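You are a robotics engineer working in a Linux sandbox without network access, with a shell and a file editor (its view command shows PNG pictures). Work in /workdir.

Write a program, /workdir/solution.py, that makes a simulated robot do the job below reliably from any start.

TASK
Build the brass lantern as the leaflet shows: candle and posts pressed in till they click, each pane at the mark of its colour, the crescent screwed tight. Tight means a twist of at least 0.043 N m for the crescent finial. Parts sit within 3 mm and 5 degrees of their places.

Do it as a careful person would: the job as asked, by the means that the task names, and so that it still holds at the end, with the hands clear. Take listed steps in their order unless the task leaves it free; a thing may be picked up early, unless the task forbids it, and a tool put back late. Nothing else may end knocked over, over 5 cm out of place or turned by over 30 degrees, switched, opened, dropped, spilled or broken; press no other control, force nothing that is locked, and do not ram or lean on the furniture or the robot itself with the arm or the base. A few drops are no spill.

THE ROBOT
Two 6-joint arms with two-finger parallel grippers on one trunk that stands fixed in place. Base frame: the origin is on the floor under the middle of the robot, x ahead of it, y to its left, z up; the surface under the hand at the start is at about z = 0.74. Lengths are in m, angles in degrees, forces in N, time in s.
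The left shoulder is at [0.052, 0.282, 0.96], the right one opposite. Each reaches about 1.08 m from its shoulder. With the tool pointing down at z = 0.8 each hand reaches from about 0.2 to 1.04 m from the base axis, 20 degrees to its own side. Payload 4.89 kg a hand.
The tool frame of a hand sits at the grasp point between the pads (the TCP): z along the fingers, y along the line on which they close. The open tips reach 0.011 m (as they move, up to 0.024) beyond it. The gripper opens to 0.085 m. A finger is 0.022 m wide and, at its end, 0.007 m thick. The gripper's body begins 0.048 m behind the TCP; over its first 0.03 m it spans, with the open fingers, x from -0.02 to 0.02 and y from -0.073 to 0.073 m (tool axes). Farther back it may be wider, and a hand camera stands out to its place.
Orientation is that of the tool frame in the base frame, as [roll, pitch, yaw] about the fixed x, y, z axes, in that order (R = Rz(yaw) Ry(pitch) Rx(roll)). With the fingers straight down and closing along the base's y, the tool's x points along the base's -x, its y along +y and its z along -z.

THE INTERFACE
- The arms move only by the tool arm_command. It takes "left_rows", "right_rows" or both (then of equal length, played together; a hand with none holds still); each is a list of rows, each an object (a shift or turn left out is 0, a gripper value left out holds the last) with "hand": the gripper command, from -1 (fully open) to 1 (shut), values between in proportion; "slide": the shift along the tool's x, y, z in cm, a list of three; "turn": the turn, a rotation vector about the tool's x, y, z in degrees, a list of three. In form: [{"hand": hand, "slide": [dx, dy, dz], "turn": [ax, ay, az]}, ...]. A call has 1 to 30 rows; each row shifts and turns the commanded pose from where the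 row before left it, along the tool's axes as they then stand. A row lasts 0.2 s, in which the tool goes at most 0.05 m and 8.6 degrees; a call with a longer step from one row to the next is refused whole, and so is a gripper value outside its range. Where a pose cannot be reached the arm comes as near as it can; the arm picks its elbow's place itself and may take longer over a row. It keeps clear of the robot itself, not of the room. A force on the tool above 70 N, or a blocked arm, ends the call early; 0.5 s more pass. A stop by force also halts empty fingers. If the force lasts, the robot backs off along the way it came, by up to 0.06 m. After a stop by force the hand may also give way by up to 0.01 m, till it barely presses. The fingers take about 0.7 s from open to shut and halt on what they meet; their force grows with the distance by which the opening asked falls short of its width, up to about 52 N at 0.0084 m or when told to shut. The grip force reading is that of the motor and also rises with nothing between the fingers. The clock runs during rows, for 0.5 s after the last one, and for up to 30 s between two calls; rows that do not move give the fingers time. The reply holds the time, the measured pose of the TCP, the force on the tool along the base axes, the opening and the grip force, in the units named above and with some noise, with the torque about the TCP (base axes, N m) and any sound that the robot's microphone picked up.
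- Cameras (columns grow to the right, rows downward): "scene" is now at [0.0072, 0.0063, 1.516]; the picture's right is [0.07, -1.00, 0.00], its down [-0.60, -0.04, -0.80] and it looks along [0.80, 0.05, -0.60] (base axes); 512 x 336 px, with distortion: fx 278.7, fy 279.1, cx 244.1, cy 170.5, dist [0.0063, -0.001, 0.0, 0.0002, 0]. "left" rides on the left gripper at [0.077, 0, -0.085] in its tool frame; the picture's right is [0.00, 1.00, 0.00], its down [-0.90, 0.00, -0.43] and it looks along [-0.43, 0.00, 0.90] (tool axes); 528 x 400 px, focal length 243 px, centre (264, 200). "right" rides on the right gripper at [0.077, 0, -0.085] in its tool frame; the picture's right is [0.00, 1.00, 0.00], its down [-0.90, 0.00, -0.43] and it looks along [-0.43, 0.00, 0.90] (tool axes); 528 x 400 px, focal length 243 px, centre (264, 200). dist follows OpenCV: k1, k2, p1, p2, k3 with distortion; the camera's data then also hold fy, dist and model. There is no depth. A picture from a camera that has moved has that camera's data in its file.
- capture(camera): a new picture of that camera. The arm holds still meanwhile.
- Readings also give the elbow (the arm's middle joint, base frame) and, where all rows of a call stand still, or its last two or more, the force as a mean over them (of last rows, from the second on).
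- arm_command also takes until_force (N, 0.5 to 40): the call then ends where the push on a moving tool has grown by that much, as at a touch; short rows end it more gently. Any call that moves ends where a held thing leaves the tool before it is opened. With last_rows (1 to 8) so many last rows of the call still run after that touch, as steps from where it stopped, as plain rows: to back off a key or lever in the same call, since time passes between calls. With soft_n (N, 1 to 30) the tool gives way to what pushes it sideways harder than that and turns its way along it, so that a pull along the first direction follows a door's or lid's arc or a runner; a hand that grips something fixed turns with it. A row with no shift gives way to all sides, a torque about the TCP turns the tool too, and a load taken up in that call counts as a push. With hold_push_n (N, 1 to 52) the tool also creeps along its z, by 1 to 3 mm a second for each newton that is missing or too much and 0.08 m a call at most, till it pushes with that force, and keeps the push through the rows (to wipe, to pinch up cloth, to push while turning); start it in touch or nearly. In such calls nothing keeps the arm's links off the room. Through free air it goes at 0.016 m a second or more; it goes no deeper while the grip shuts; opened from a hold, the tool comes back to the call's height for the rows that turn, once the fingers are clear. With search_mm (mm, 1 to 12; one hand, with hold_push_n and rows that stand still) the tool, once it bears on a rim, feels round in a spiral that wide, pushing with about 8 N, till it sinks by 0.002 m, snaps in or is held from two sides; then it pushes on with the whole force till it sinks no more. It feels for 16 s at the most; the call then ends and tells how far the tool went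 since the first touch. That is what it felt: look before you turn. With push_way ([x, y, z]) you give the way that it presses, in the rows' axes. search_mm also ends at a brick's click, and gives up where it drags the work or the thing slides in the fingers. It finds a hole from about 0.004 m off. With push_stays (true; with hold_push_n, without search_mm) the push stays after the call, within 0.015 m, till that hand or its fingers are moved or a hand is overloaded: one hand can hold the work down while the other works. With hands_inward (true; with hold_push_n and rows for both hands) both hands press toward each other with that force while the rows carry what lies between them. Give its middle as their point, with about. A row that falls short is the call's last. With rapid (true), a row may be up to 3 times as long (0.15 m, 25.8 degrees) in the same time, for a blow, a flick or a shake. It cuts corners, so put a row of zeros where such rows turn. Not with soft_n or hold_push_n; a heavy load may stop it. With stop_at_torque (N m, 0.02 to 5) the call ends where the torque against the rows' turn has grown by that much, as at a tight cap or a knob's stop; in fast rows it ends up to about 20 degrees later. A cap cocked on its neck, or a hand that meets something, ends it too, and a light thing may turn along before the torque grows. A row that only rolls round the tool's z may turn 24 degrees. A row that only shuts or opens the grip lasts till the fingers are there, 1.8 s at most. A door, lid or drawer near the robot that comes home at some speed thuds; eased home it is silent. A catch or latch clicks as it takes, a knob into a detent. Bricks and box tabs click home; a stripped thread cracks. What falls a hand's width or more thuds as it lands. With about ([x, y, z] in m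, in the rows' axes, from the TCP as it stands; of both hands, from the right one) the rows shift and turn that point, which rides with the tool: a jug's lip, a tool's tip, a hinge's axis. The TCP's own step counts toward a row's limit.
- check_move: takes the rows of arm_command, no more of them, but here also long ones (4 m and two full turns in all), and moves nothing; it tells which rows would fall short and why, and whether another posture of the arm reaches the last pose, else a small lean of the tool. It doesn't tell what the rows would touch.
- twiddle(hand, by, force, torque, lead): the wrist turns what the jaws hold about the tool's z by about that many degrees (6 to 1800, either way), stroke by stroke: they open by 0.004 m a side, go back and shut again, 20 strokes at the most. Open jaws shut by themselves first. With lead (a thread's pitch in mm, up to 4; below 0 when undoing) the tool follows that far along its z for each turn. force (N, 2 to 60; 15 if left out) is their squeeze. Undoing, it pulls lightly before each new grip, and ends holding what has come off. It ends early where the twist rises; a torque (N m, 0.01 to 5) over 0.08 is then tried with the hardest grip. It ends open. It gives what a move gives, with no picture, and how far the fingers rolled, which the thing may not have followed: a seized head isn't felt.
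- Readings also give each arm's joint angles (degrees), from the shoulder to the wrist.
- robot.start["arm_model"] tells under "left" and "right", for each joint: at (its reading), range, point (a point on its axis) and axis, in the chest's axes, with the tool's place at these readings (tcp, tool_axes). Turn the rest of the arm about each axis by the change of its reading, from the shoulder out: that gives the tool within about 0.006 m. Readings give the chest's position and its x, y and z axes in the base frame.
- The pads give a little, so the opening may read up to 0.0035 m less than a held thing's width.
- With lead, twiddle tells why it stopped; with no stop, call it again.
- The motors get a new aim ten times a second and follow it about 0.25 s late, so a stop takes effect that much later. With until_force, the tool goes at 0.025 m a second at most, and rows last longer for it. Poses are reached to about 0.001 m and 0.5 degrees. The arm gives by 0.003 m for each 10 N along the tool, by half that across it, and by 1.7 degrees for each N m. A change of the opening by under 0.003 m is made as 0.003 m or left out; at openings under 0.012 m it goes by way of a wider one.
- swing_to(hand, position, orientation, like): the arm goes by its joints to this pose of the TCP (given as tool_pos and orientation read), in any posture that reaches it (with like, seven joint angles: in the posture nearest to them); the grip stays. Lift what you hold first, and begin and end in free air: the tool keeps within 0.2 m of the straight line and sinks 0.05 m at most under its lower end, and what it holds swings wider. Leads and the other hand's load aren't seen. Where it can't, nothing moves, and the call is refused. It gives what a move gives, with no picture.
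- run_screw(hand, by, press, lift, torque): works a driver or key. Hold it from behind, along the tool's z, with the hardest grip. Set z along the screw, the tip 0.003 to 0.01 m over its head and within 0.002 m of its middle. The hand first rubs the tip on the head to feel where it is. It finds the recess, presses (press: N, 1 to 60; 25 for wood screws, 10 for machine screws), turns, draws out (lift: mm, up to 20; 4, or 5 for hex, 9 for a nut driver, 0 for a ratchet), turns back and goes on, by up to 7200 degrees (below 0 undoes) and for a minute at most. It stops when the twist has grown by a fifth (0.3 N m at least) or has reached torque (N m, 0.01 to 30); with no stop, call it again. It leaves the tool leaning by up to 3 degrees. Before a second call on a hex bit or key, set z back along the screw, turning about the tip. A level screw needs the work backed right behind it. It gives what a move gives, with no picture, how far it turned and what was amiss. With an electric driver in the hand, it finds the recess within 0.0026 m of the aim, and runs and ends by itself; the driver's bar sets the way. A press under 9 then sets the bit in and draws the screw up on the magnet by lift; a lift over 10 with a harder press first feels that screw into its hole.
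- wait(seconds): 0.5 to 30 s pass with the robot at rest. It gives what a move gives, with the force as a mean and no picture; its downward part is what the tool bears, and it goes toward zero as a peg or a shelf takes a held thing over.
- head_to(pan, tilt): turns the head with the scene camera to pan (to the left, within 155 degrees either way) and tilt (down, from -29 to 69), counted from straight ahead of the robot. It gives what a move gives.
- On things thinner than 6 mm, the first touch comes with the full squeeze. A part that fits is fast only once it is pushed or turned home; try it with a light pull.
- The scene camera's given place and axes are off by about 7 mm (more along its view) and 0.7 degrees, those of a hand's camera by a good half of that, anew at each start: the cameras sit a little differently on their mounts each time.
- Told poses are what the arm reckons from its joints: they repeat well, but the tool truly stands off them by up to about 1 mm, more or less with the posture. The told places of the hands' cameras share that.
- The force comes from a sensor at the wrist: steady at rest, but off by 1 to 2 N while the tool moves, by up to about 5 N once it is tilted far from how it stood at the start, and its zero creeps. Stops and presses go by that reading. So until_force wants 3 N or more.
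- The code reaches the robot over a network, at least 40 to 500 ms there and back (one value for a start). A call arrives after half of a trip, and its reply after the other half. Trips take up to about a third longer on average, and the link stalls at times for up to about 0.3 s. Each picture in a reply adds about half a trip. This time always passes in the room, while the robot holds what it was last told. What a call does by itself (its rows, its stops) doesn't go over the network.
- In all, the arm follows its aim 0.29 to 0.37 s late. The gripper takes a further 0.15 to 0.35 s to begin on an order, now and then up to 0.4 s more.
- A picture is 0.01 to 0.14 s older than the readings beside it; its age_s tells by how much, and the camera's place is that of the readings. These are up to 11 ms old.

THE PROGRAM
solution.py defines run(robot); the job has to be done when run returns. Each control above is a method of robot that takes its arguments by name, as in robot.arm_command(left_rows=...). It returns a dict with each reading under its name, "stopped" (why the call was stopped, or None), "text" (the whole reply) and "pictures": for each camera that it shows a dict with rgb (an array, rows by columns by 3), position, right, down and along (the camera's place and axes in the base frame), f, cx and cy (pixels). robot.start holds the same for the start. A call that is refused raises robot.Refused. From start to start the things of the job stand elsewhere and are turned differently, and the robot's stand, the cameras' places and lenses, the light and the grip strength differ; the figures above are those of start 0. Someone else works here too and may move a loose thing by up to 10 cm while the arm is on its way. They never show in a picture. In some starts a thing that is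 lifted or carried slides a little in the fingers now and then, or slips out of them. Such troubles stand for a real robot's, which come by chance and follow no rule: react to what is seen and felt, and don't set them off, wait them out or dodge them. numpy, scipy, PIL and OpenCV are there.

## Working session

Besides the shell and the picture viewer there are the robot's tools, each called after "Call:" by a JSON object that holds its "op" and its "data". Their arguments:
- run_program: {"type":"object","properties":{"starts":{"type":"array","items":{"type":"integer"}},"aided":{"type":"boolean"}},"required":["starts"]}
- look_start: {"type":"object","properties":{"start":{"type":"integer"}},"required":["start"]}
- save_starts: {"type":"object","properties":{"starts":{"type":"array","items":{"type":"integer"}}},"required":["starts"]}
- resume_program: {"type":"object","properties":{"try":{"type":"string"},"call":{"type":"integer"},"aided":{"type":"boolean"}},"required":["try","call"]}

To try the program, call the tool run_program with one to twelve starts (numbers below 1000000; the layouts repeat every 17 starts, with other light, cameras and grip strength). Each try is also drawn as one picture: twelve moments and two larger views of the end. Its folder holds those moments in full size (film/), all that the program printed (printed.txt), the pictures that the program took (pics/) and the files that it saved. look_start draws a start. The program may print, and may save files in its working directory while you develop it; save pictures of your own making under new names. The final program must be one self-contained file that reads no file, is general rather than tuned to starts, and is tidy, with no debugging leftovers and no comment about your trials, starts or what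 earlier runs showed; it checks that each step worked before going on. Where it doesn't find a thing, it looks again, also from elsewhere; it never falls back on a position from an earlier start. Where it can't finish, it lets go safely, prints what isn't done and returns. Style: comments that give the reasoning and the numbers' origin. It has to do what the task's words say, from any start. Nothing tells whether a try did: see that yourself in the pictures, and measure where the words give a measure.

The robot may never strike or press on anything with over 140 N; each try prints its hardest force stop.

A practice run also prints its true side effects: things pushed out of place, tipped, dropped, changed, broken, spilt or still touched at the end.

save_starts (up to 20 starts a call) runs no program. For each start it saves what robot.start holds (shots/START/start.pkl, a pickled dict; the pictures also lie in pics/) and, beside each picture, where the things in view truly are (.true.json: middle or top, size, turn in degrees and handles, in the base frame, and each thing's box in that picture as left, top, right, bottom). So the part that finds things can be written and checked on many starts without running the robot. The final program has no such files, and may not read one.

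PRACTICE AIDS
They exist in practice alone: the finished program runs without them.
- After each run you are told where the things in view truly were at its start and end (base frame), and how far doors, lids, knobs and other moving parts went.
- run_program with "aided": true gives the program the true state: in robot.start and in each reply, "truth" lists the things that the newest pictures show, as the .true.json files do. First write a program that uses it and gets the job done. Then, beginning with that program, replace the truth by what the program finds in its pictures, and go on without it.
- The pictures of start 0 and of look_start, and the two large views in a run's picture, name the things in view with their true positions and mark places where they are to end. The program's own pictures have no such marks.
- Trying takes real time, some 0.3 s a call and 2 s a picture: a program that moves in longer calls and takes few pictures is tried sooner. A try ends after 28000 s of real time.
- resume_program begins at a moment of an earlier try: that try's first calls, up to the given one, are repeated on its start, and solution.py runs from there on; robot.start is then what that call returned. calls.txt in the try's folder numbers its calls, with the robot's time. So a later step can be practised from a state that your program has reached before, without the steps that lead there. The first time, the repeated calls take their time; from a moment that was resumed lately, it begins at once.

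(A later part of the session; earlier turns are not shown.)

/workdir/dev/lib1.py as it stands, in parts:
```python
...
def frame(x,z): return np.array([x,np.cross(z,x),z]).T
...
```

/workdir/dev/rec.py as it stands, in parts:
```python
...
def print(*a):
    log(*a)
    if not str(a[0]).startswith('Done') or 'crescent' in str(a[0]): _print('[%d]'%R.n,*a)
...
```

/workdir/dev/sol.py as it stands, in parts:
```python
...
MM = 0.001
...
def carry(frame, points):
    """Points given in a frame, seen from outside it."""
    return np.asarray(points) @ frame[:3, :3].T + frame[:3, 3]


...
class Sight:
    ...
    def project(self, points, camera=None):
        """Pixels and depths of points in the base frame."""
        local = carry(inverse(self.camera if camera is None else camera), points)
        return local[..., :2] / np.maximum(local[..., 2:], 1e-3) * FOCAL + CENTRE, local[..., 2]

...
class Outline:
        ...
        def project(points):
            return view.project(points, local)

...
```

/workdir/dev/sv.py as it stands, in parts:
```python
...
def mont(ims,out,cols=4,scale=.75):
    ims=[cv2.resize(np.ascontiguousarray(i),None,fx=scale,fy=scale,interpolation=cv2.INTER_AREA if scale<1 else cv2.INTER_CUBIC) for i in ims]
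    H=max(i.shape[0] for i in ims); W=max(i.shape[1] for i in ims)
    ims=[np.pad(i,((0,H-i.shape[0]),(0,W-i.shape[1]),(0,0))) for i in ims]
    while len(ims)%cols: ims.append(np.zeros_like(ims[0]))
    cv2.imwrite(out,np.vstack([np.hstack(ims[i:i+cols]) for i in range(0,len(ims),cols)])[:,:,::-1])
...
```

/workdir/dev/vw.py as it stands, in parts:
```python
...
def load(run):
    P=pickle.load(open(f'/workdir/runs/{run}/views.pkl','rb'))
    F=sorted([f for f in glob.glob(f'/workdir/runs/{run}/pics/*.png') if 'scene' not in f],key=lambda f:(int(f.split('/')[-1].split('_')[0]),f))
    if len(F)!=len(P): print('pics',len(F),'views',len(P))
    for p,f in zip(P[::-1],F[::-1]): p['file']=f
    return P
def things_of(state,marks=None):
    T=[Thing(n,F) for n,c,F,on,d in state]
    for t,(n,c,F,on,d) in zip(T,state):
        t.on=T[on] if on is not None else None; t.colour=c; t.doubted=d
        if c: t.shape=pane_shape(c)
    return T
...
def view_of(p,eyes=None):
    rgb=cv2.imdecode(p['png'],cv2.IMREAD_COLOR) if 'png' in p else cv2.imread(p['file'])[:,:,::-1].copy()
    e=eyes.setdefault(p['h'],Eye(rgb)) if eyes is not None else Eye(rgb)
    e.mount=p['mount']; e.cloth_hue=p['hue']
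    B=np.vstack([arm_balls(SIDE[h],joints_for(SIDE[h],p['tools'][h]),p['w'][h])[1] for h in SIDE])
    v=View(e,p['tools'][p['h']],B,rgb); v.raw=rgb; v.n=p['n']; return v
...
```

View /workdir/view/a.png

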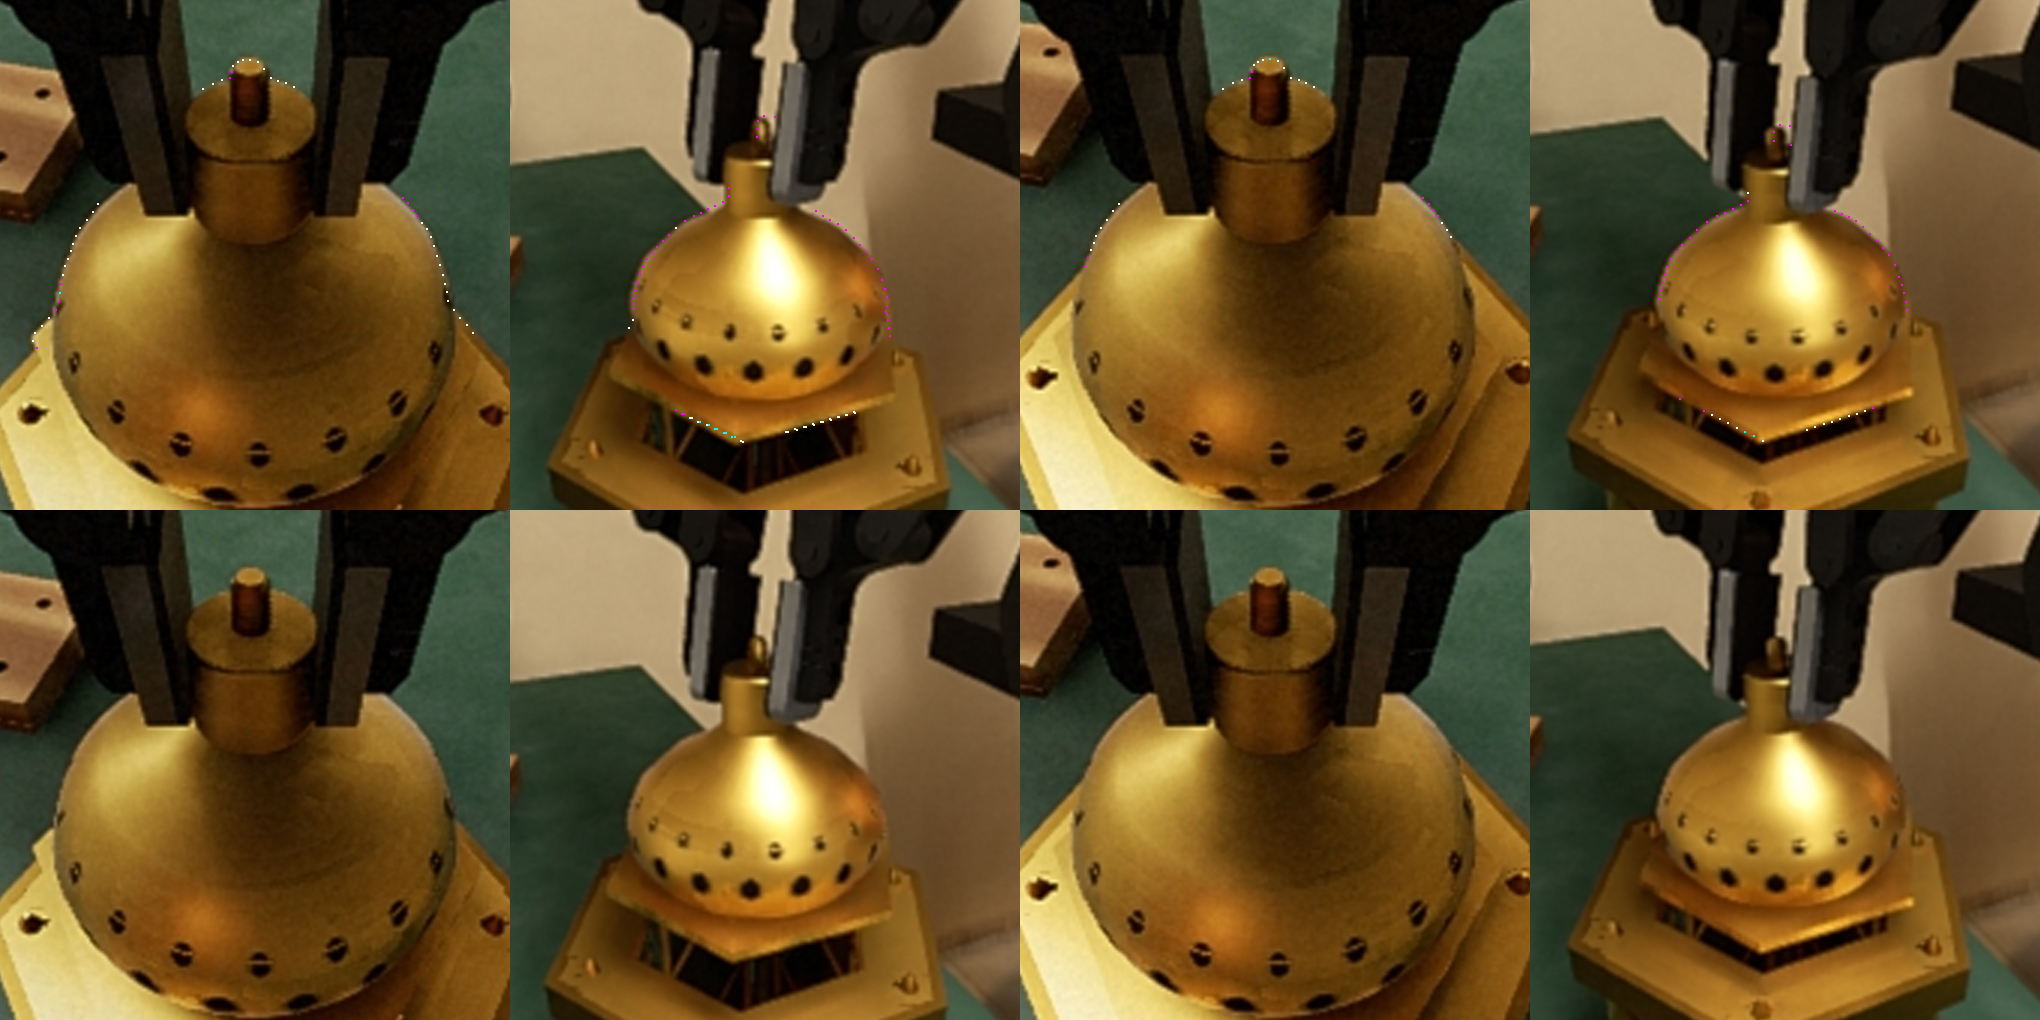

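```bash
cd /workdir/dev && export OMP_NUM_THREADS=1 OPENBLAS_NUM_THREADS=1 && cat > t33.py <<'EOF'
import pickle,numpy as np,sys,glob
for run in sys.argv[1:]:
    P=pickle.load(open(f'../runs/{run}/views.pkl','rb')); out=[]
    for p in P:
        d=[x for x in p['truth'] if 'dome' in x['name']]; F=p['state'][4][2]
        if d and (4 in p['load'].values() or p['state'][3][3]==0 and p['state'][4][3] is None):
            yaw=np.degrees(np.arctan2(F[1,0],F[0,0])); c=[x for x in p['truth'] if 'crown' in x['name']]
            key=[k for k in d[0] if 'yaw' in k or 'turn' in k][0]
            out.append('%d%s %+.1f/%s t%d'%(p['n'],'h' if p['load'] else '',(d[0][key]-yaw+30)%60-30,'%+d'%((d[0][key]-c[0][key]+30)%60-30) if c and p['load'] else '',d[0]['tilt']))
    print(run,' | '.join(out))
EOF
python t33.py $(ls ../runs | grep -E "02[34]_")
```

```text
023_start35 551 -0.1/ t0 | 552 -0.1/ t0 | 555 -0.1/ t0 | 565h -0.9/-1 t1 | 566h -0.9/-1 t1 | 569h -0.3/+0 t0 | 570h -0.3/+0 t0
023_start36 
023_start38 526 -0.0/ t0 | 527 -0.0/ t0 | 530 -0.0/ t0 | 540h +0.2/+0 t1 | 541h +0.2/+0 t1 | 544h -0.2/-1 t1 | 545h -0.2/-1 t1
023_start39 545 +0.6/ t0 | 546 +0.6/ t0 | 549 +0.6/ t0 | 559h -0.0/+0 t1 | 560h -0.0/+0 t1 | 563h +0.1/+0 t0 | 564h +0.1/+0 t0
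023_start40 549 +0.1/ t0 | 550 +0.1/ t0 | 553 +0.1/ t0 | 563h -0.9/-1 t1 | 564h -0.9/-1 t1 | 567h -1.8/-2 t0 | 568h -1.8/-2 t0
023_start41 803 +0.2/ t0 | 804 +0.2/ t0 | 807 +0.2/ t0 | 817h +0.3/+0 t1 | 818h +0.3/+0 t1 | 821h +0.3/+0 t0 | 822h +0.3/+0 t0
023_start42 524 -0.3/ t0 | 525 -0.3/ t0 | 528 -0.3/ t0 | 538h +0.3/+0 t0 | 539h +0.3/+0 t0 | 542h -0.1/-1 t0 | 543h -0.1/-1 t0
023_start43 600 -0.2/ t0 | 601 -0.2/ t0 | 604 -0.2/ t0 | 614h -0.3/+0 t0 | 615h -0.3/+0 t0 | 618h -0.4/+0 t0 | 619h -0.4/+0 t1
023_start47 546 +0.2/ t0 | 547 +0.2/ t0 | 550 +0.2/ t0 | 560h -0.2/+0 t0 | 561h -0.2/+0 t0 | 564h +0.2/+1 t0 | 565h +0.2/+1 t0
023_start48 
023_start49 700 -0.3/ t0 | 701 -0.3/ t0 | 704 -0.3/ t0 | 714h -0.3/-1 t1 | 715h -0.3/-1 t1 | 718h -0.2/-1 t1 | 719h -0.2/-1 t1
023_start50 530 -0.1/ t0 | 531 -0.1/ t0 | 534 -0.1/ t0 | 542h -0.6/+0 t0 | 543h -0.6/+0 t0 | 546h +1.2/+2 t1 | 547h +1.2/+2 t1
024_start51 531 -0.2/ t0 | 532 -0.2/ t0 | 535 -0.2/ t0 | 545h +0.0/+0 t0 | 546h +0.0/+0 t0 | 549h -0.1/+0 t0 | 550h -0.1/+0 t0
024_start53 617 -0.6/ t0 | 618 -0.6/ t0 | 621 -0.6/ t0 | 629h -0.0/+0 t0 | 630h -0.0/+0 t0 | 633h -0.0/+0 t1 | 634h -0.0/+0 t1
024_start54 
024_start56 520 +0.8/ t0 | 521 +0.8/ t0 | 524 +0.8/ t0 | 534h -0.3/+0 t0 | 535h -0.3/+0 t0 | 538h +1.1/+2 t1 | 539h +1.1/+2 t1
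024_start57 703 -0.1/ t0 | 704 -0.1/ t0 | 707 -0.1/ t0 | 717h -3.2/-3 t0 | 718h -3.2/-3 t0 | 721h -2.8/-3 t2 | 722h -2.8/-3 t2 | 739h -3.1/-3 t4 | 740h -3.1/-3 t4 | 743h -4.6/-4 t2 | 744h -4.6/-4 t2 | 910h -6.2/-6 t7 | 911h -6.2/-6 t7 | 914h -3.0/-3 t1 | 915h -3.0/-3 t1
024_start58 575 +0.0/ t0 | 576 +0.0/ t0 | 579 +0.0/ t0 | 589h +0.3/+0 t0 | 590h +0.3/+0 t0 | 593h +0.4/+1 t0 | 594h +0.4/+1 t0
024_start61 539 +0.2/ t0 | 540 +0.2/ t0 | 543 +0.2/ t0 | 553h -0.5/+0 t0 | 554h -0.5/+0 t0 | 557h -0.6/+0 t0 | 558h -0.6/+0 t0
024_start62 527 +0.5/ t0 | 528 +0.5/ t0 | 531 +0.5/ t0 | 541h -0.3/+0 t1 | 542h -0.3/+0 t1 | 545h +1.6/+2 t1 | 546h +1.6/+2 t1
024_start63 
024_start65 592 -0.3/ t0 | 593 -0.3/ t0 | 596 -0.3/ t0 | 606h +0.1/+0 t0 | 607h +0.1/+0 t0 | 610h -0.4/+0 t0 | 611h -0.4/+0 t0
024_start67 
024_start70 684 -0.5/ t0 | 685 -0.5/ t0 | 688 -0.5/ t0 | 696h +0.2/+0 t0 | 697h +0.2/+0 t0 | 700h +0.8/+1 t0 | 701h +0.8/+1 t0
```

```bash
cd /workdir/dev && python vw.py 024_start57 521 523 528 568 586 595 -k 3 -c pane -s 4 -r 85 --raw >/dev/null; cat > t34.py <<'EOF'
from vw import *
P=load('024_start57'); ims=[]
for p in P:
    if p['n'] in(521,523,525,528,561,563,565,568,586,588,590,592,595):
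        q=next(q for q in P if q['n']>=[k for k in(528,568,595) if k>=p['n']][0]); T=things_of(q['state']); t=next(t for t in T if t.name=='pane' and not t.on); v=view_of(p)
        x,z=np.meshgrid(np.arange(-26,26,.15),np.arange(106,-6,-.15)); y=2.2*np.sign(t.frame[2,1])
        px,_=v.project(carry(t.frame,np.stack([x,x*0+y,z],-1)*MM)); ims.append(cv2.remap(v.raw,px.astype(np.float32),None,cv2.INTER_CUBIC))
        print(p['n'],[ {k:x[k] for k in x if k not in('box',)} for x in p['truth'] if 'pane' in x['name'] and x['tilt']>20])
mont(ims,'/workdir/view/a.png',7,1)
EOF
python t34.py
```

```text
521 [{'name': 'red pane', 'centre': [0.674, -0.127, 0.742], 'size': [0.041, 0.004, 0.1], 'yaw': 52.0, 'tilt': 90, 'foot_top_z': [0.74, 0.744]}]
523 [{'name': 'red pane', 'centre': [0.674, -0.127, 0.742], 'size': [0.041, 0.004, 0.1], 'yaw': 52.0, 'tilt': 90, 'foot_top_z': [0.74, 0.744]}]
525 [{'name': 'red pane', 'centre': [0.674, -0.127, 0.742], 'size': [0.041, 0.004, 0.1], 'yaw': 52.0, 'tilt': 90, 'foot_top_z': [0.74, 0.744]}]
528 [{'name': 'red pane', 'centre': [0.674, -0.127, 0.742], 'size': [0.041, 0.004, 0.1], 'yaw': 52.0, 'tilt': 90, 'foot_top_z': [0.74, 0.744]}]
561 [{'name': 'red pane', 'centre': [0.758, -0.111, 0.742], 'size': [0.041, 0.004, 0.1], 'yaw': -94.0, 'tilt': 90, 'foot_top_z': [0.74, 0.744]}]
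563 [{'name': 'red pane', 'centre': [0.758, -0.111, 0.742], 'size': [0.041, 0.004, 0.1], 'yaw': -94.0, 'tilt': 90, 'foot_top_z': [0.74, 0.744]}]
565 [{'name': 'red pane', 'centre': [0.758, -0.111, 0.742], 'size': [0.041, 0.004, 0.1], 'yaw': -94.0, 'tilt': 90, 'foot_top_z': [0.74, 0.744]}]
568 [{'name': 'red pane', 'centre': [0.758, -0.111, 0.742], 'size': [0.041, 0.004, 0.1], 'yaw': -94.0, 'tilt': 90, 'foot_top_z': [0.74, 0.744]}]
586 [{'name': 'red pane', 'centre': [0.797, -0.117, 0.742], 'size': [0.041, 0.004, 0.1], 'yaw': -143.0, 'tilt': 90, 'foot_top_z': [0.74, 0.744]}]
588 [{'name': 'red pane', 'centre': [0.797, -0.117, 0.742], 'size': [0.041, 0.004, 0.1], 'yaw': -143.0, 'tilt': 90, 'foot_top_z': [0.74, 0.744]}]
590 [{'name': 'red pane', 'centre': [0.797, -0.117, 0.742], 'size': [0.041, 0.004, 0.1], 'yaw': -143.0, 'tilt': 90, 'foot_top_z': [0.74, 0.744]}]
592 [{'name': 'red pane', 'centre': [0.797, -0.117, 0.742], 'size': [0.041, 0.004, 0.1], 'yaw': -143.0, 'tilt': 90, 'foot_top_z': [0.74, 0.744]}]
595 [{'name': 'red pane', 'centre': [0.797, -0.117, 0.742], 'size': [0.041, 0.004, 0.1], 'yaw': -143.0, 'tilt': 90, 'foot_top_z': [0.74, 0.744]}]
```

View /workdir/view/a.png

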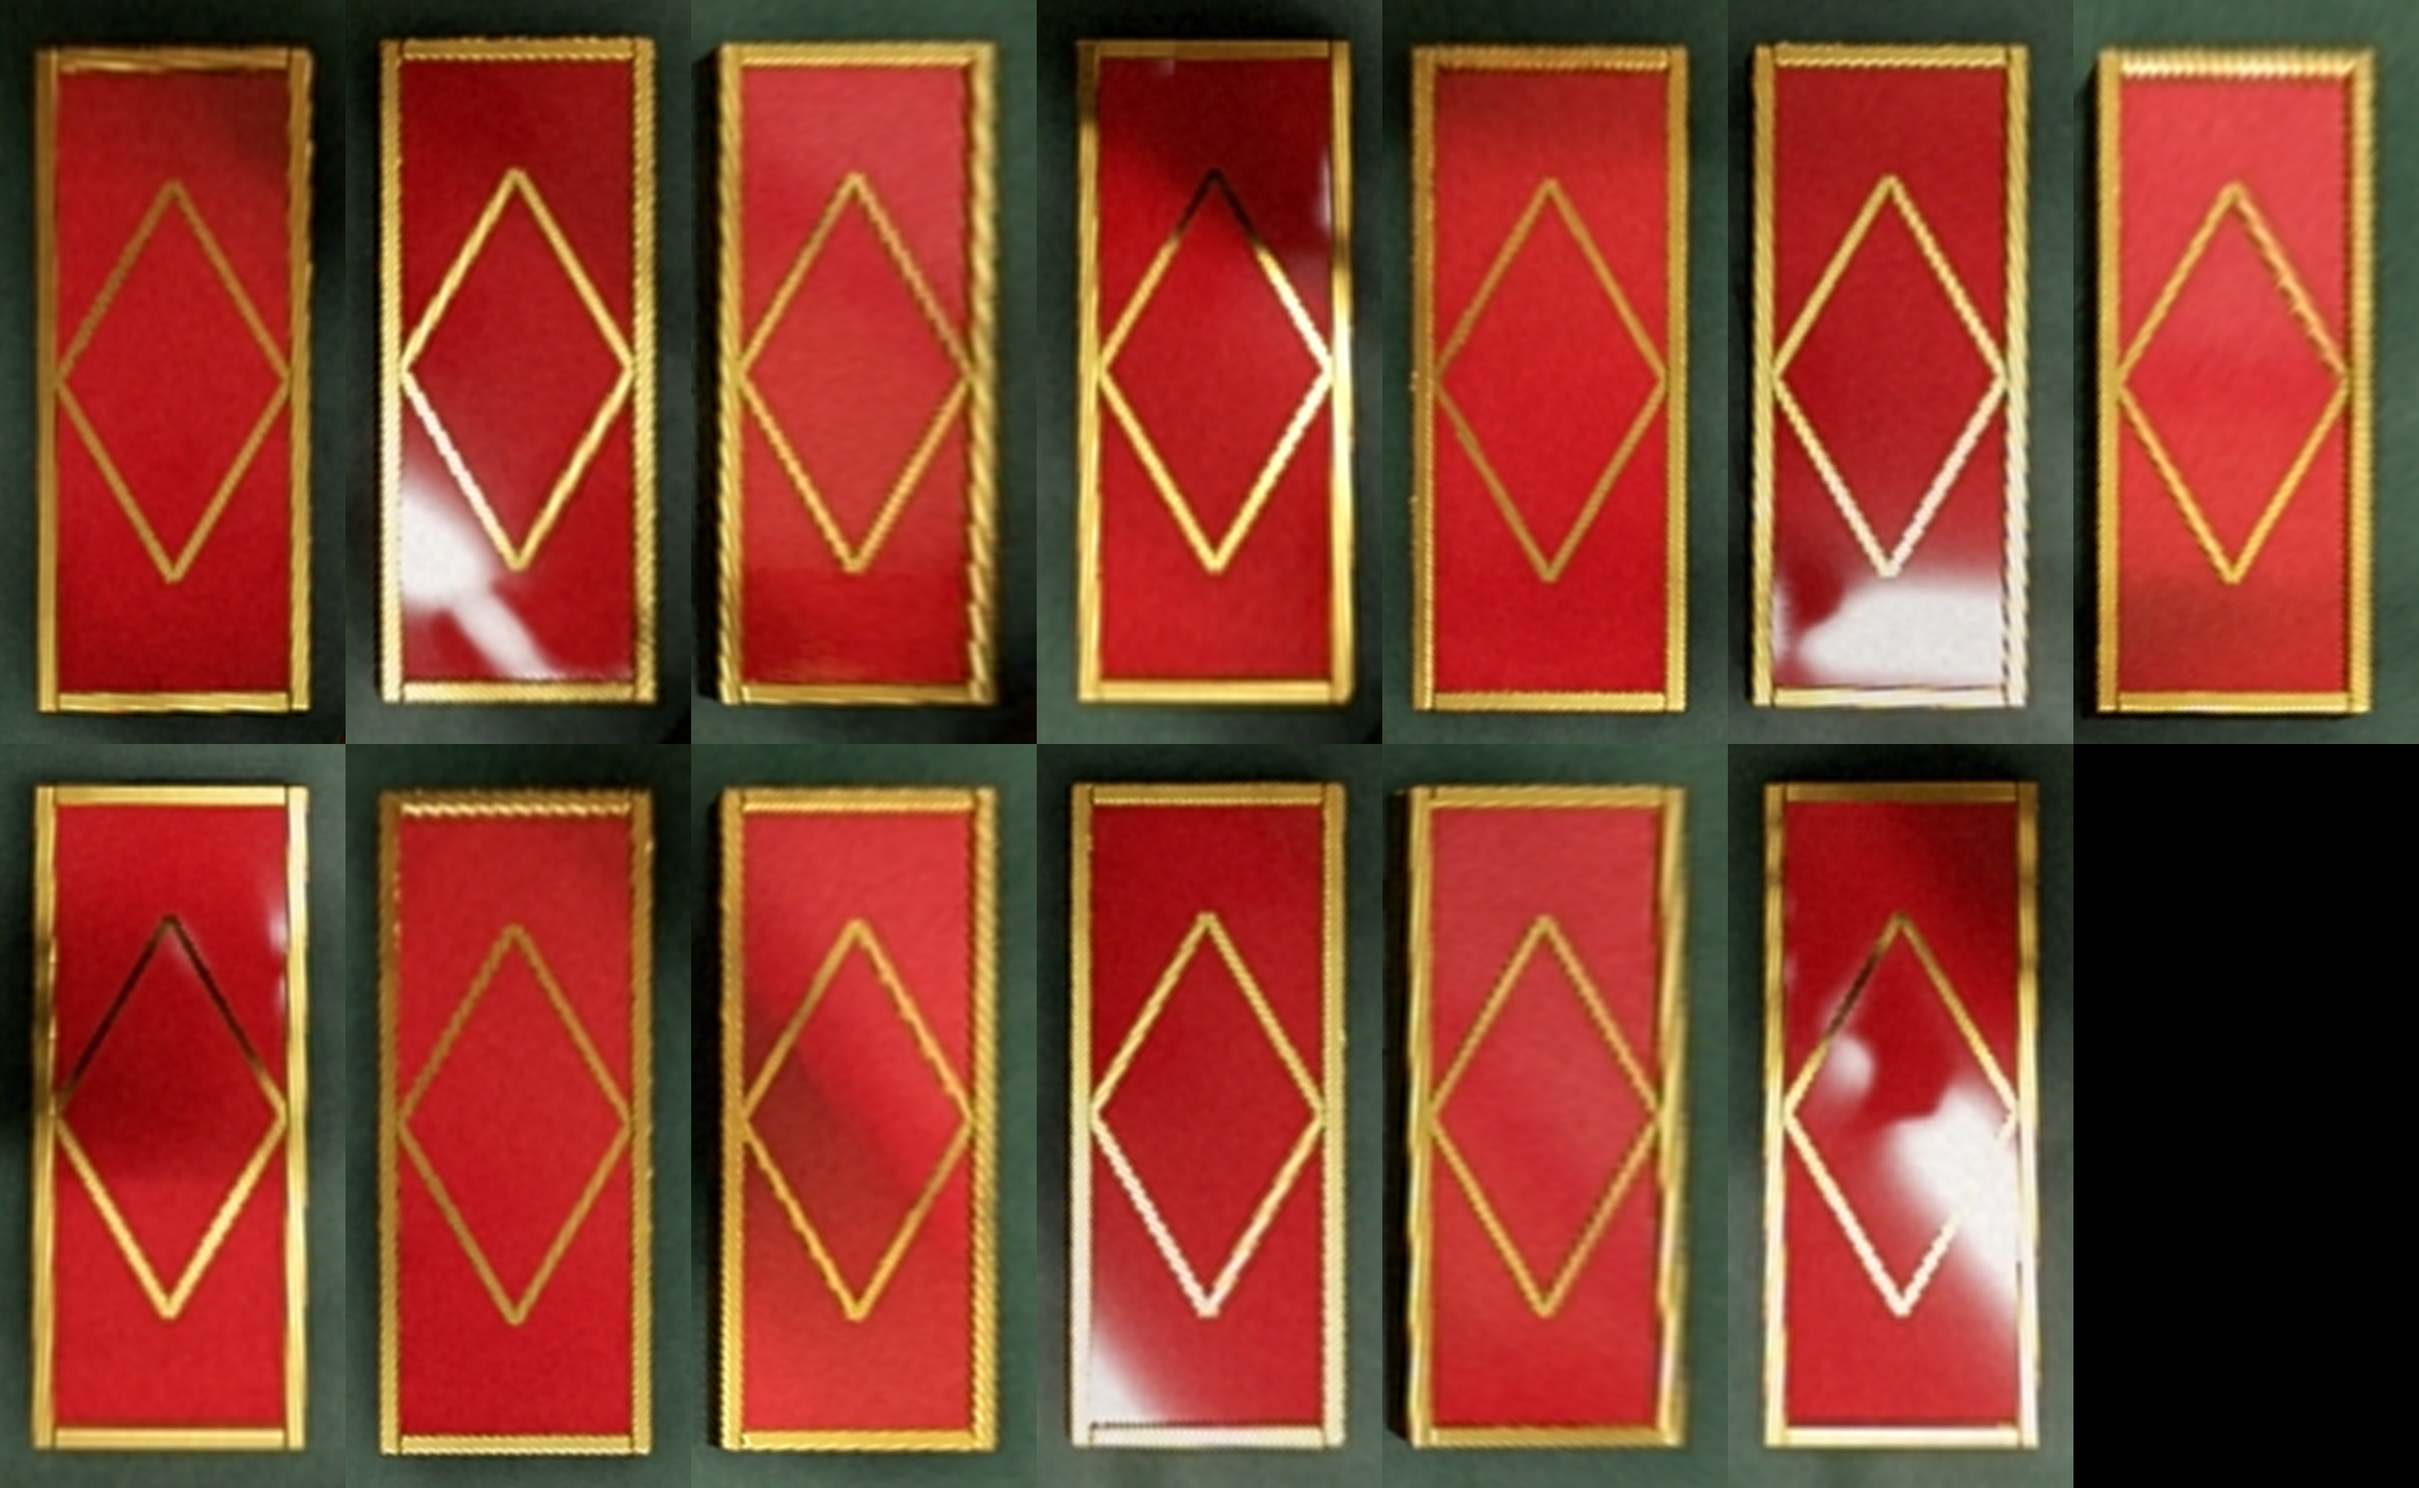

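```bash
cd /workdir && wc -l src/*.py dev/*.py | tail -60 && cat src/a_shapes.py
```

```text
   209 src/f_hands.py
   340 src/g_job.py
    11 dev/build.py
    71 dev/cal0.py
     8 dev/calls.py
    31 dev/col.py
    30 dev/drop.py
     9 dev/ed.py
   100 dev/fake.py
     4 dev/frec.py
    25 dev/kin.py
    78 dev/lib0.py
    78 dev/lib1.py
     6 dev/mklay.py
    21 dev/mont.py
    47 dev/off.py
    80 dev/p1.py
   250 dev/p2.py
    20 dev/p3.py
    26 dev/p4.py
    18 dev/pk.py
    43 dev/plan.py
    77 dev/rec.py
    34 dev/rect.py
    25 dev/rp.py
  1891 dev/sol.py
    21 dev/st.py
    14 dev/st2.py
     9 dev/sv.py
    22 dev/t1.py
    14 dev/t10.py
    18 dev/t11.py
     7 dev/t12.py
    24 dev/t2.py
    14 dev/t20.py
    31 dev/t21.py
    12 dev/t22.py
    11 dev/t23.py
    37 dev/t24.py
     9 dev/t25.py
     8 dev/t26.py
     7 dev/t27.py
    10 dev/t28.py
    20 dev/t29.py
    24 dev/t3.py
    27 dev/t30.py
    38 dev/t31.py
    15 dev/t32.py
    10 dev/t33.py
     9 dev/t34.py
    15 dev/t4.py
    14 dev/t5.py
    15 dev/t6.py
    16 dev/t7.py
    31 dev/t8.py
    24 dev/t9.py
    14 dev/truthw.py
    39 dev/vw.py
    23 dev/x1.py
  5476 total
"""Builds the brass lantern in the leaflet's order: base, candle, posts, panes, crown, dome, crescent.

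The parts are known as simple solids. The hand cameras find them on the green table and measure
them again before every grip and every insertion. The base is first set where both hands reach it
from straight above; one hand then works while the other lends its camera from the side.

Lengths are in m (the solids in mm), angles in degrees, forces in N. A pose is a 4 x 4 matrix.
"""
import heapq
from contextlib import suppress
from functools import lru_cache
from itertools import product

import cv2
import numpy as np
from scipy.optimize import linear_sum_assignment
from scipy.spatial import ConvexHull, cKDTree
from scipy.spatial.distance import cdist
from scipy.spatial.transform import Rotation

MM = 0.001
TABLE = 0.74  # height of the table top, from the task
UP = np.array([0.0, 0.0, 1.0])


class Trouble(Exception):
    """A step did not work out; the text says which and how."""


# ---------------------------------------------------------------------------------------------
# Poses
# ---------------------------------------------------------------------------------------------

def pose(place=(0, 0, 0), axes=np.eye(3)):
    matrix = np.eye(4)
    matrix[:3, :3], matrix[:3, 3] = axes, place
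    return matrix


def shift(x=0.0, y=0.0, z=0.0):
    return pose((x, y, z))


def turn(axis, degrees):
    i, j = {"x": (1, 2), "y": (2, 0), "z": (0, 1)}[axis]
    matrix = np.eye(4)
    matrix[i, i] = matrix[j, j] = np.cos(np.radians(degrees))
    matrix[j, i] = np.sin(np.radians(degrees))
    matrix[i, j] = -matrix[j, i]
    return matrix


def inverse(frame):
    return pose(-frame[:3, 3] @ frame[:3, :3], frame[:3, :3].T)


def carry(frame, points):
    """Points given in a frame, seen from outside it."""
    return np.asarray(points) @ frame[:3, :3].T + frame[:3, 3]


def nudged(frame, step):
    """The frame shifted by step[:3] and turned by step[3:] (radians), in its own axes."""
    return frame @ pose(step[:3], Rotation.from_rotvec(step[3:]).as_matrix())


def step_between(start, end):
    """The step that nudges start onto end."""
    relative = inverse(start) @ end
    return np.r_[relative[:3, 3], Rotation.from_matrix(relative[:3, :3]).as_rotvec()]


def apart(start, end):
    """Distance and angle between two poses."""
    step = step_between(start, end)
    return np.linalg.norm(step[:3]), np.degrees(np.linalg.norm(step[3:]))


def yaw_of(frame):
    return np.degrees(np.arctan2(frame[1, 0], frame[0, 0]))


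def lean_of(frame):
    return np.degrees(np.arccos(np.clip(frame[2, 2], -1, 1)))


def on_table(x, y, yaw):
    return shift(x, y, TABLE) @ turn("z", yaw)


DOWN = turn("y", 180)  # the tool straight down, its camera on the robot's side


# ---------------------------------------------------------------------------------------------
# The parts as unions of convex pieces. Sizes in mm, measured in close pictures and by the jaws.
# A part's frame sits in the middle of its foot with z up; hexagons have a corner on x.
# ---------------------------------------------------------------------------------------------

STUFFS = ("cloth", "brass", "wood", "white", "red", "green", "blue", "colour")
CLOTH, BRASS, WOOD, WHITE, RED, GREEN, BLUE, COLOUR = range(len(STUFFS))
CORNER = 1 / np.cos(np.radians(30))  # a hexagon's corner radius over its apothem


def block(stuff, xs, ys, zs, yaw=0):
    return [(stuff, carry(turn("z", yaw), [(x, y, z) for x in xs for y in ys for z in zs]))]


def lathe(stuff, profile, sides=16):
    """A convex (radius, height) profile turned about z."""
    angles = np.arange(sides) * 2 * np.pi / sides
    return [(stuff, np.array([(r * np.cos(a), r * np.sin(a), z) for r, z in profile for a in angles]))]


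def hexagon(stuff, profile):
    return lathe(stuff, [(apothem * CORNER, z) for apothem, z in profile], 6)


def ring(stuff, radii, zs, sides):
    angles = np.arange(sides + 1) * 2 * np.pi / sides
    return [(stuff, np.array([(r * np.cos(a), r * np.sin(a), z) for r in radii for z in zs for a in angles[k:k + 2]]))
            for k in range(sides)]


class Shape:
    """Convex pieces, arranged for casting rays, finding outlines and keeping clear."""

    def __init__(self, pieces):
        self.stuffs = np.array([stuff for stuff, _ in pieces])
        planes, edges, self.edge_piece, skin, centres = [], [], [], [], []
        for index, (_, corners) in enumerate(pieces):
            hull = ConvexHull(corners * MM)
            normals = hull.equations[:, :3]
            planes.append(hull.equations[np.unique(hull.equations.round(5), axis=0, return_index=True)[1]])
            for i, triangle in enumerate(hull.simplices):
                skin.append(self._dotted(hull.points[triangle]))
                centres.append(np.broadcast_to(hull.points.mean(0), skin[-1].shape))
                for k, j in enumerate(hull.neighbors[i]):
                    if i < j and normals[i] @ normals[j] < 0.9999:
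                        edges.append([*hull.points[np.delete(triangle, k)], normals[i], normals[j]])
                        self.edge_piece.append(index)
        self.planes = np.vstack(planes)
        self.first_plane = np.cumsum([0] + [len(p) for p in planes[:-1]])
        self.edges, self.edge_piece = np.array(edges), np.array(self.edge_piece)
        self.pieces = [corners * MM for _, corners in pieces]
        self.corners = np.vstack(self.pieces)
        self.middle = (self.corners.min(0) + self.corners.max(0)) / 2
        self.radius = np.linalg.norm(self.corners - self.middle, axis=1).max()
        skin, centres = np.vstack(skin), np.vstack(centres)
        fine, coarse = (np.unique((skin / (mm * MM)).round(), axis=0, return_index=True)[1] for mm in (3, 7))
        self.skin, self.coarse_skin = skin[fine], skin[coarse]
        self.core = 0.6 * skin[coarse] + 0.4 * centres[coarse]  # points well inside

    @staticmethod
    def _dotted(triangle):
        """Points about 3 mm apart on a triangle."""
        n = int(np.linalg.norm(triangle - np.roll(triangle, 1, 0), axis=1).max() / (3 * MM)) + 1
        i, j = np.triu_indices(n + 1)
        return np.c_[i, j - i, n - j] / n @ triangle

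    def cast(self, origin, rays):
        """Where each ray first meets the shape (in ray lengths; inf if never), and which stuff."""
        depth, stuff = np.full(len(rays), np.inf), np.full(len(rays), -1)
        toward = self.middle - origin
        near = toward @ toward - (rays @ toward) ** 2 / (rays ** 2).sum(1) < self.radius ** 2
        if near.any():
            slope = rays[near] @ self.planes[:, :3].T + 1e-12
            cross = -(self.planes[:, :3] @ origin + self.planes[:, 3]) / slope
            enter = np.maximum.reduceat(np.where(slope < 0, cross, -np.inf), self.first_plane, 1)
            leave = np.minimum.reduceat(np.where(slope > 0, cross, np.inf), self.first_plane, 1)
            enter[(enter > leave) | (enter < 0)] = np.inf
            depth[near], stuff[near] = enter.min(1), self.stuffs[enter.argmin(1)]
        return depth, stuff


SOCKET_RADIUS, SLOT_RADIUS = 58 * MM, 50.2 * MM


@lru_cache(None)
def base_shape(marks=(COLOUR,) * 6):
    pieces = hexagon(BRASS, [(68.9, 0), (68.9, 4.5), (65.7, 10)]) + hexagon(BRASS, [(43, 6), (43, 12)])
    pieces += ring(BRASS, (42.5 * CORNER, 65.7 * CORNER), (8, 27.9), 6) + ring(BRASS, (18.7, 22.5), (12, 22), 12)
    for side, stuff in enumerate(marks):
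        pieces += block(stuff, (56.9, 63.8), (-17, 17), (27.8, 28), 30 + 60 * side)
        pieces += block(stuff, (65.6, 65.8), (-17, 17), (14, 24), 30 + 60 * side)
    return Shape(pieces)


@lru_cache(None)
def pane_shape(stuff=COLOUR):
    return Shape(block(BRASS, (-20.4, 20.4), (-2.2, 2.2), (0, 99.5)) + block(stuff, (-17.4, 17.4), (-2.25, 2.25), (3, 96.4)))


def crescent_pieces():
    """Between a circle of 16.5 mm round z = 37.5 and one of 12.5 mm round z = 42, which meet in the horns."""
    outer, inner = np.radians(np.linspace(-133, 133, 13)), np.radians(np.linspace(-112, 112, 13))
    rims = np.stack([np.c_[16.5 * np.sin(outer), 37.5 - 16.5 * np.cos(outer)],
                     np.c_[12.5 * np.sin(inner), 42 - 12.5 * np.cos(inner)]], 1)
    return [(BRASS, np.array([(x, y, z) for x, z in rims[k:k + 2].reshape(4, 2) for y in (-2, 2)])) for k in range(12)]


CANDLE = Shape(lathe(WHITE, [(18, 0), (18, 45)], 20) + lathe(BRASS, [(2, 45), (4.5, 51), (0.5, 63)], 8))
POST = Shape(lathe(BRASS, [(4, 0), (4, 14)], 12) + lathe(BRASS, [(5.3, 14), (5.3, 98)], 12)
             + lathe(BRASS, [(6.7, 14), (6.7, 16), (5.3, 19)], 12) + lathe(BRASS, [(5.3, 51), (6.4, 56), (5.3, 61)], 12)
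             + lathe(BRASS, [(5.3, 93), (6.8, 96), (6.8, 98.5)], 12) + lathe(BRASS, [(2.9, 98), (2.9, 106), (0.7, 113)], 12))
CROWN = Shape(ring(BRASS, (36 * CORNER, 62 * CORNER), (5, 14), 6) + ring(BRASS, (58 * CORNER, 62 * CORNER), (0, 5), 6))
DOME = Shape(hexagon(BRASS, [(35, 0), (35, 7.5)]) + hexagon(BRASS, [(43, 7.5), (43, 11.5)])
             + lathe(BRASS, [(35, 11.5), (39, 19), (40, 27), (37, 36), (28, 46), (11, 57)], 24)
             + lathe(BRASS, [(10.4, 55), (10.4, 74)]) + lathe(BRASS, [(2.5, 74), (2.5, 83)], 8))
FINIAL = Shape(lathe(BRASS, [(11.75, 0), (11.75, 12.5), (8.5, 16), (3, 18)]) + lathe(BRASS, [(2.8, 17), (2.8, 22)], 8)
               + crescent_pieces())
POST_RACK = Shape(block(WOOD, (-80, 80), (-50, 50), (0, 23.5)))
PANE_RACK = Shape(block(WOOD, (-100, 100), (-55, 55), (0, 26)))
# Where the parts stand in their racks.
POST_HOLES = [shift(x * MM, y * MM, 10 * MM) for y in (-28, 28) for x in (-55, 0, 55)]
PANE_GROOVES = [shift(x * MM, y * MM, 8 * MM) for y in (-32, 32) for x in (-65, 0, 65)]


def resting(shape, tipped):
    """The pose of a shape that lies tipped like this, its middle over the origin."""
    x, y, _ = carry(tipped, shape.middle)
    return shift(-x, -y, -carry(tipped, shape.corners)[:, 2].min()) @ tipped


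class Kind:
    """How a sort of thing rests, is gripped and goes in. Lengths in mm.

    period     the turn about z after which it is the same again; ROUND if any turn will do
    rests      the ways in which it can lie on the table
    top_grip   (point between the pads, level of the fingertips, width there, room for each finger, steepest tilt)
    side_grip  for one that lies: (distances along its axis, the best first; width there)
    depth      how far it sinks into its place
    aside      how far outside that place it is held up to the cameras, so that the cloth shows behind it
    press      for one that clicks: (level of its upper shoulder, opening at which the fingertips bear on that)"""

    def __init__(self, name, shape, period, rests=(np.eye(4),), top_grip=None, side_grip=None, depth=0, aside=0, press=None):
        self.name, self.shape, self.period = name, shape, period
        self.rests = [resting(shape, tipped) for tipped in rests]
        self.top_grip, self.side_grip, self.press = top_grip, side_grip, press
        self.depth, self.aside = depth * MM, aside * MM


ROUND = 30  # steps in which a free turn is tried
KINDS = {kind.name: kind for kind in [
    Kind("base", base_shape(), 60, top_grip=((0, 0, 19), 13.3, 44.8, 4.8, 16)),  # by the candle's cup
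    Kind("post rack", POST_RACK, 180),
    Kind("pane rack", PANE_RACK, 180),
    Kind("crown", CROWN, 60, top_grip=((0, 49, 10), 2, 26, 8, 36), depth=15),
    Kind("dome", DOME, 60, top_grip=((0, 0, 68), 58.5, 20.8, 9, 36), depth=8),
    Kind("candle", CANDLE, ROUND, (turn("y", 90), np.eye(4)), ((0, 0, 35), 25, 36, 7, 12), ([11], 36), 13, 100, (45, 15)),
    Kind("finial", FINIAL, ROUND, (turn("x", -102),), ((0, 0, 28), 21, 4, 10, 0), ([4], 23.5), 11, 80),
    Kind("post", POST, ROUND, (turn("y", 90),), ((0, 0, 96), 70, 13.4, 8, 36), ([35, 56, 78, 18, 95], 12.7), 14, 60, (98.5, 7)),
    Kind("pane", pane_shape(), 180, (turn("x", 90),), ((0, 0, 90), 72, 4.4, 7, 24), ([35, 48, 15, 62, 78, 92], 40.8), 16, 50)]}


class Thing:
    """A part or rack and where it is believed to be."""

    def __init__(self, kind, frame=np.eye(4), on=None, berths=()):
        self.kind, self.name, self.frame = KINDS[kind], kind, frame
        self.shape, self.period, self.colour = self.kind.shape, self.kind.period, None
        self.on = on  # the rack or base that it stands in
        self.berths = [(on, berth) for berth in berths]  # where in a rack or the base it can stand
        self.doubted = False  # whether it has to be looked for
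        self.home = self.clicked = False  # whether it was felt to go into its place, and heard to click

    @property
    def middle(self):
        return carry(self.frame, self.shape.middle)

    def laid(self, up=UP):
        """The pose in which it would lie or stand on the table, with that side on top which now faces a direction."""
        spins = range(0, 360, 5 if self.period == ROUND else self.period)
        tops = [(self.frame @ turn("z", spin))[:3, :3] @ rest[2, :3] for rest, spin in product(self.kind.rests, spins)]
        top = max(tops + [self.frame[:3, 2]], key=lambda top: top @ up)
        heading = np.degrees(np.arctan2(top[1], top[0]))
        tip = turn("z", heading) @ turn("y", -np.degrees(np.arccos(np.clip(top[2], -1, 1)))) @ turn("z", -heading)
        return shift(*self.middle[:2], TABLE) @ resting(self.shape, tip @ self.frame)
```

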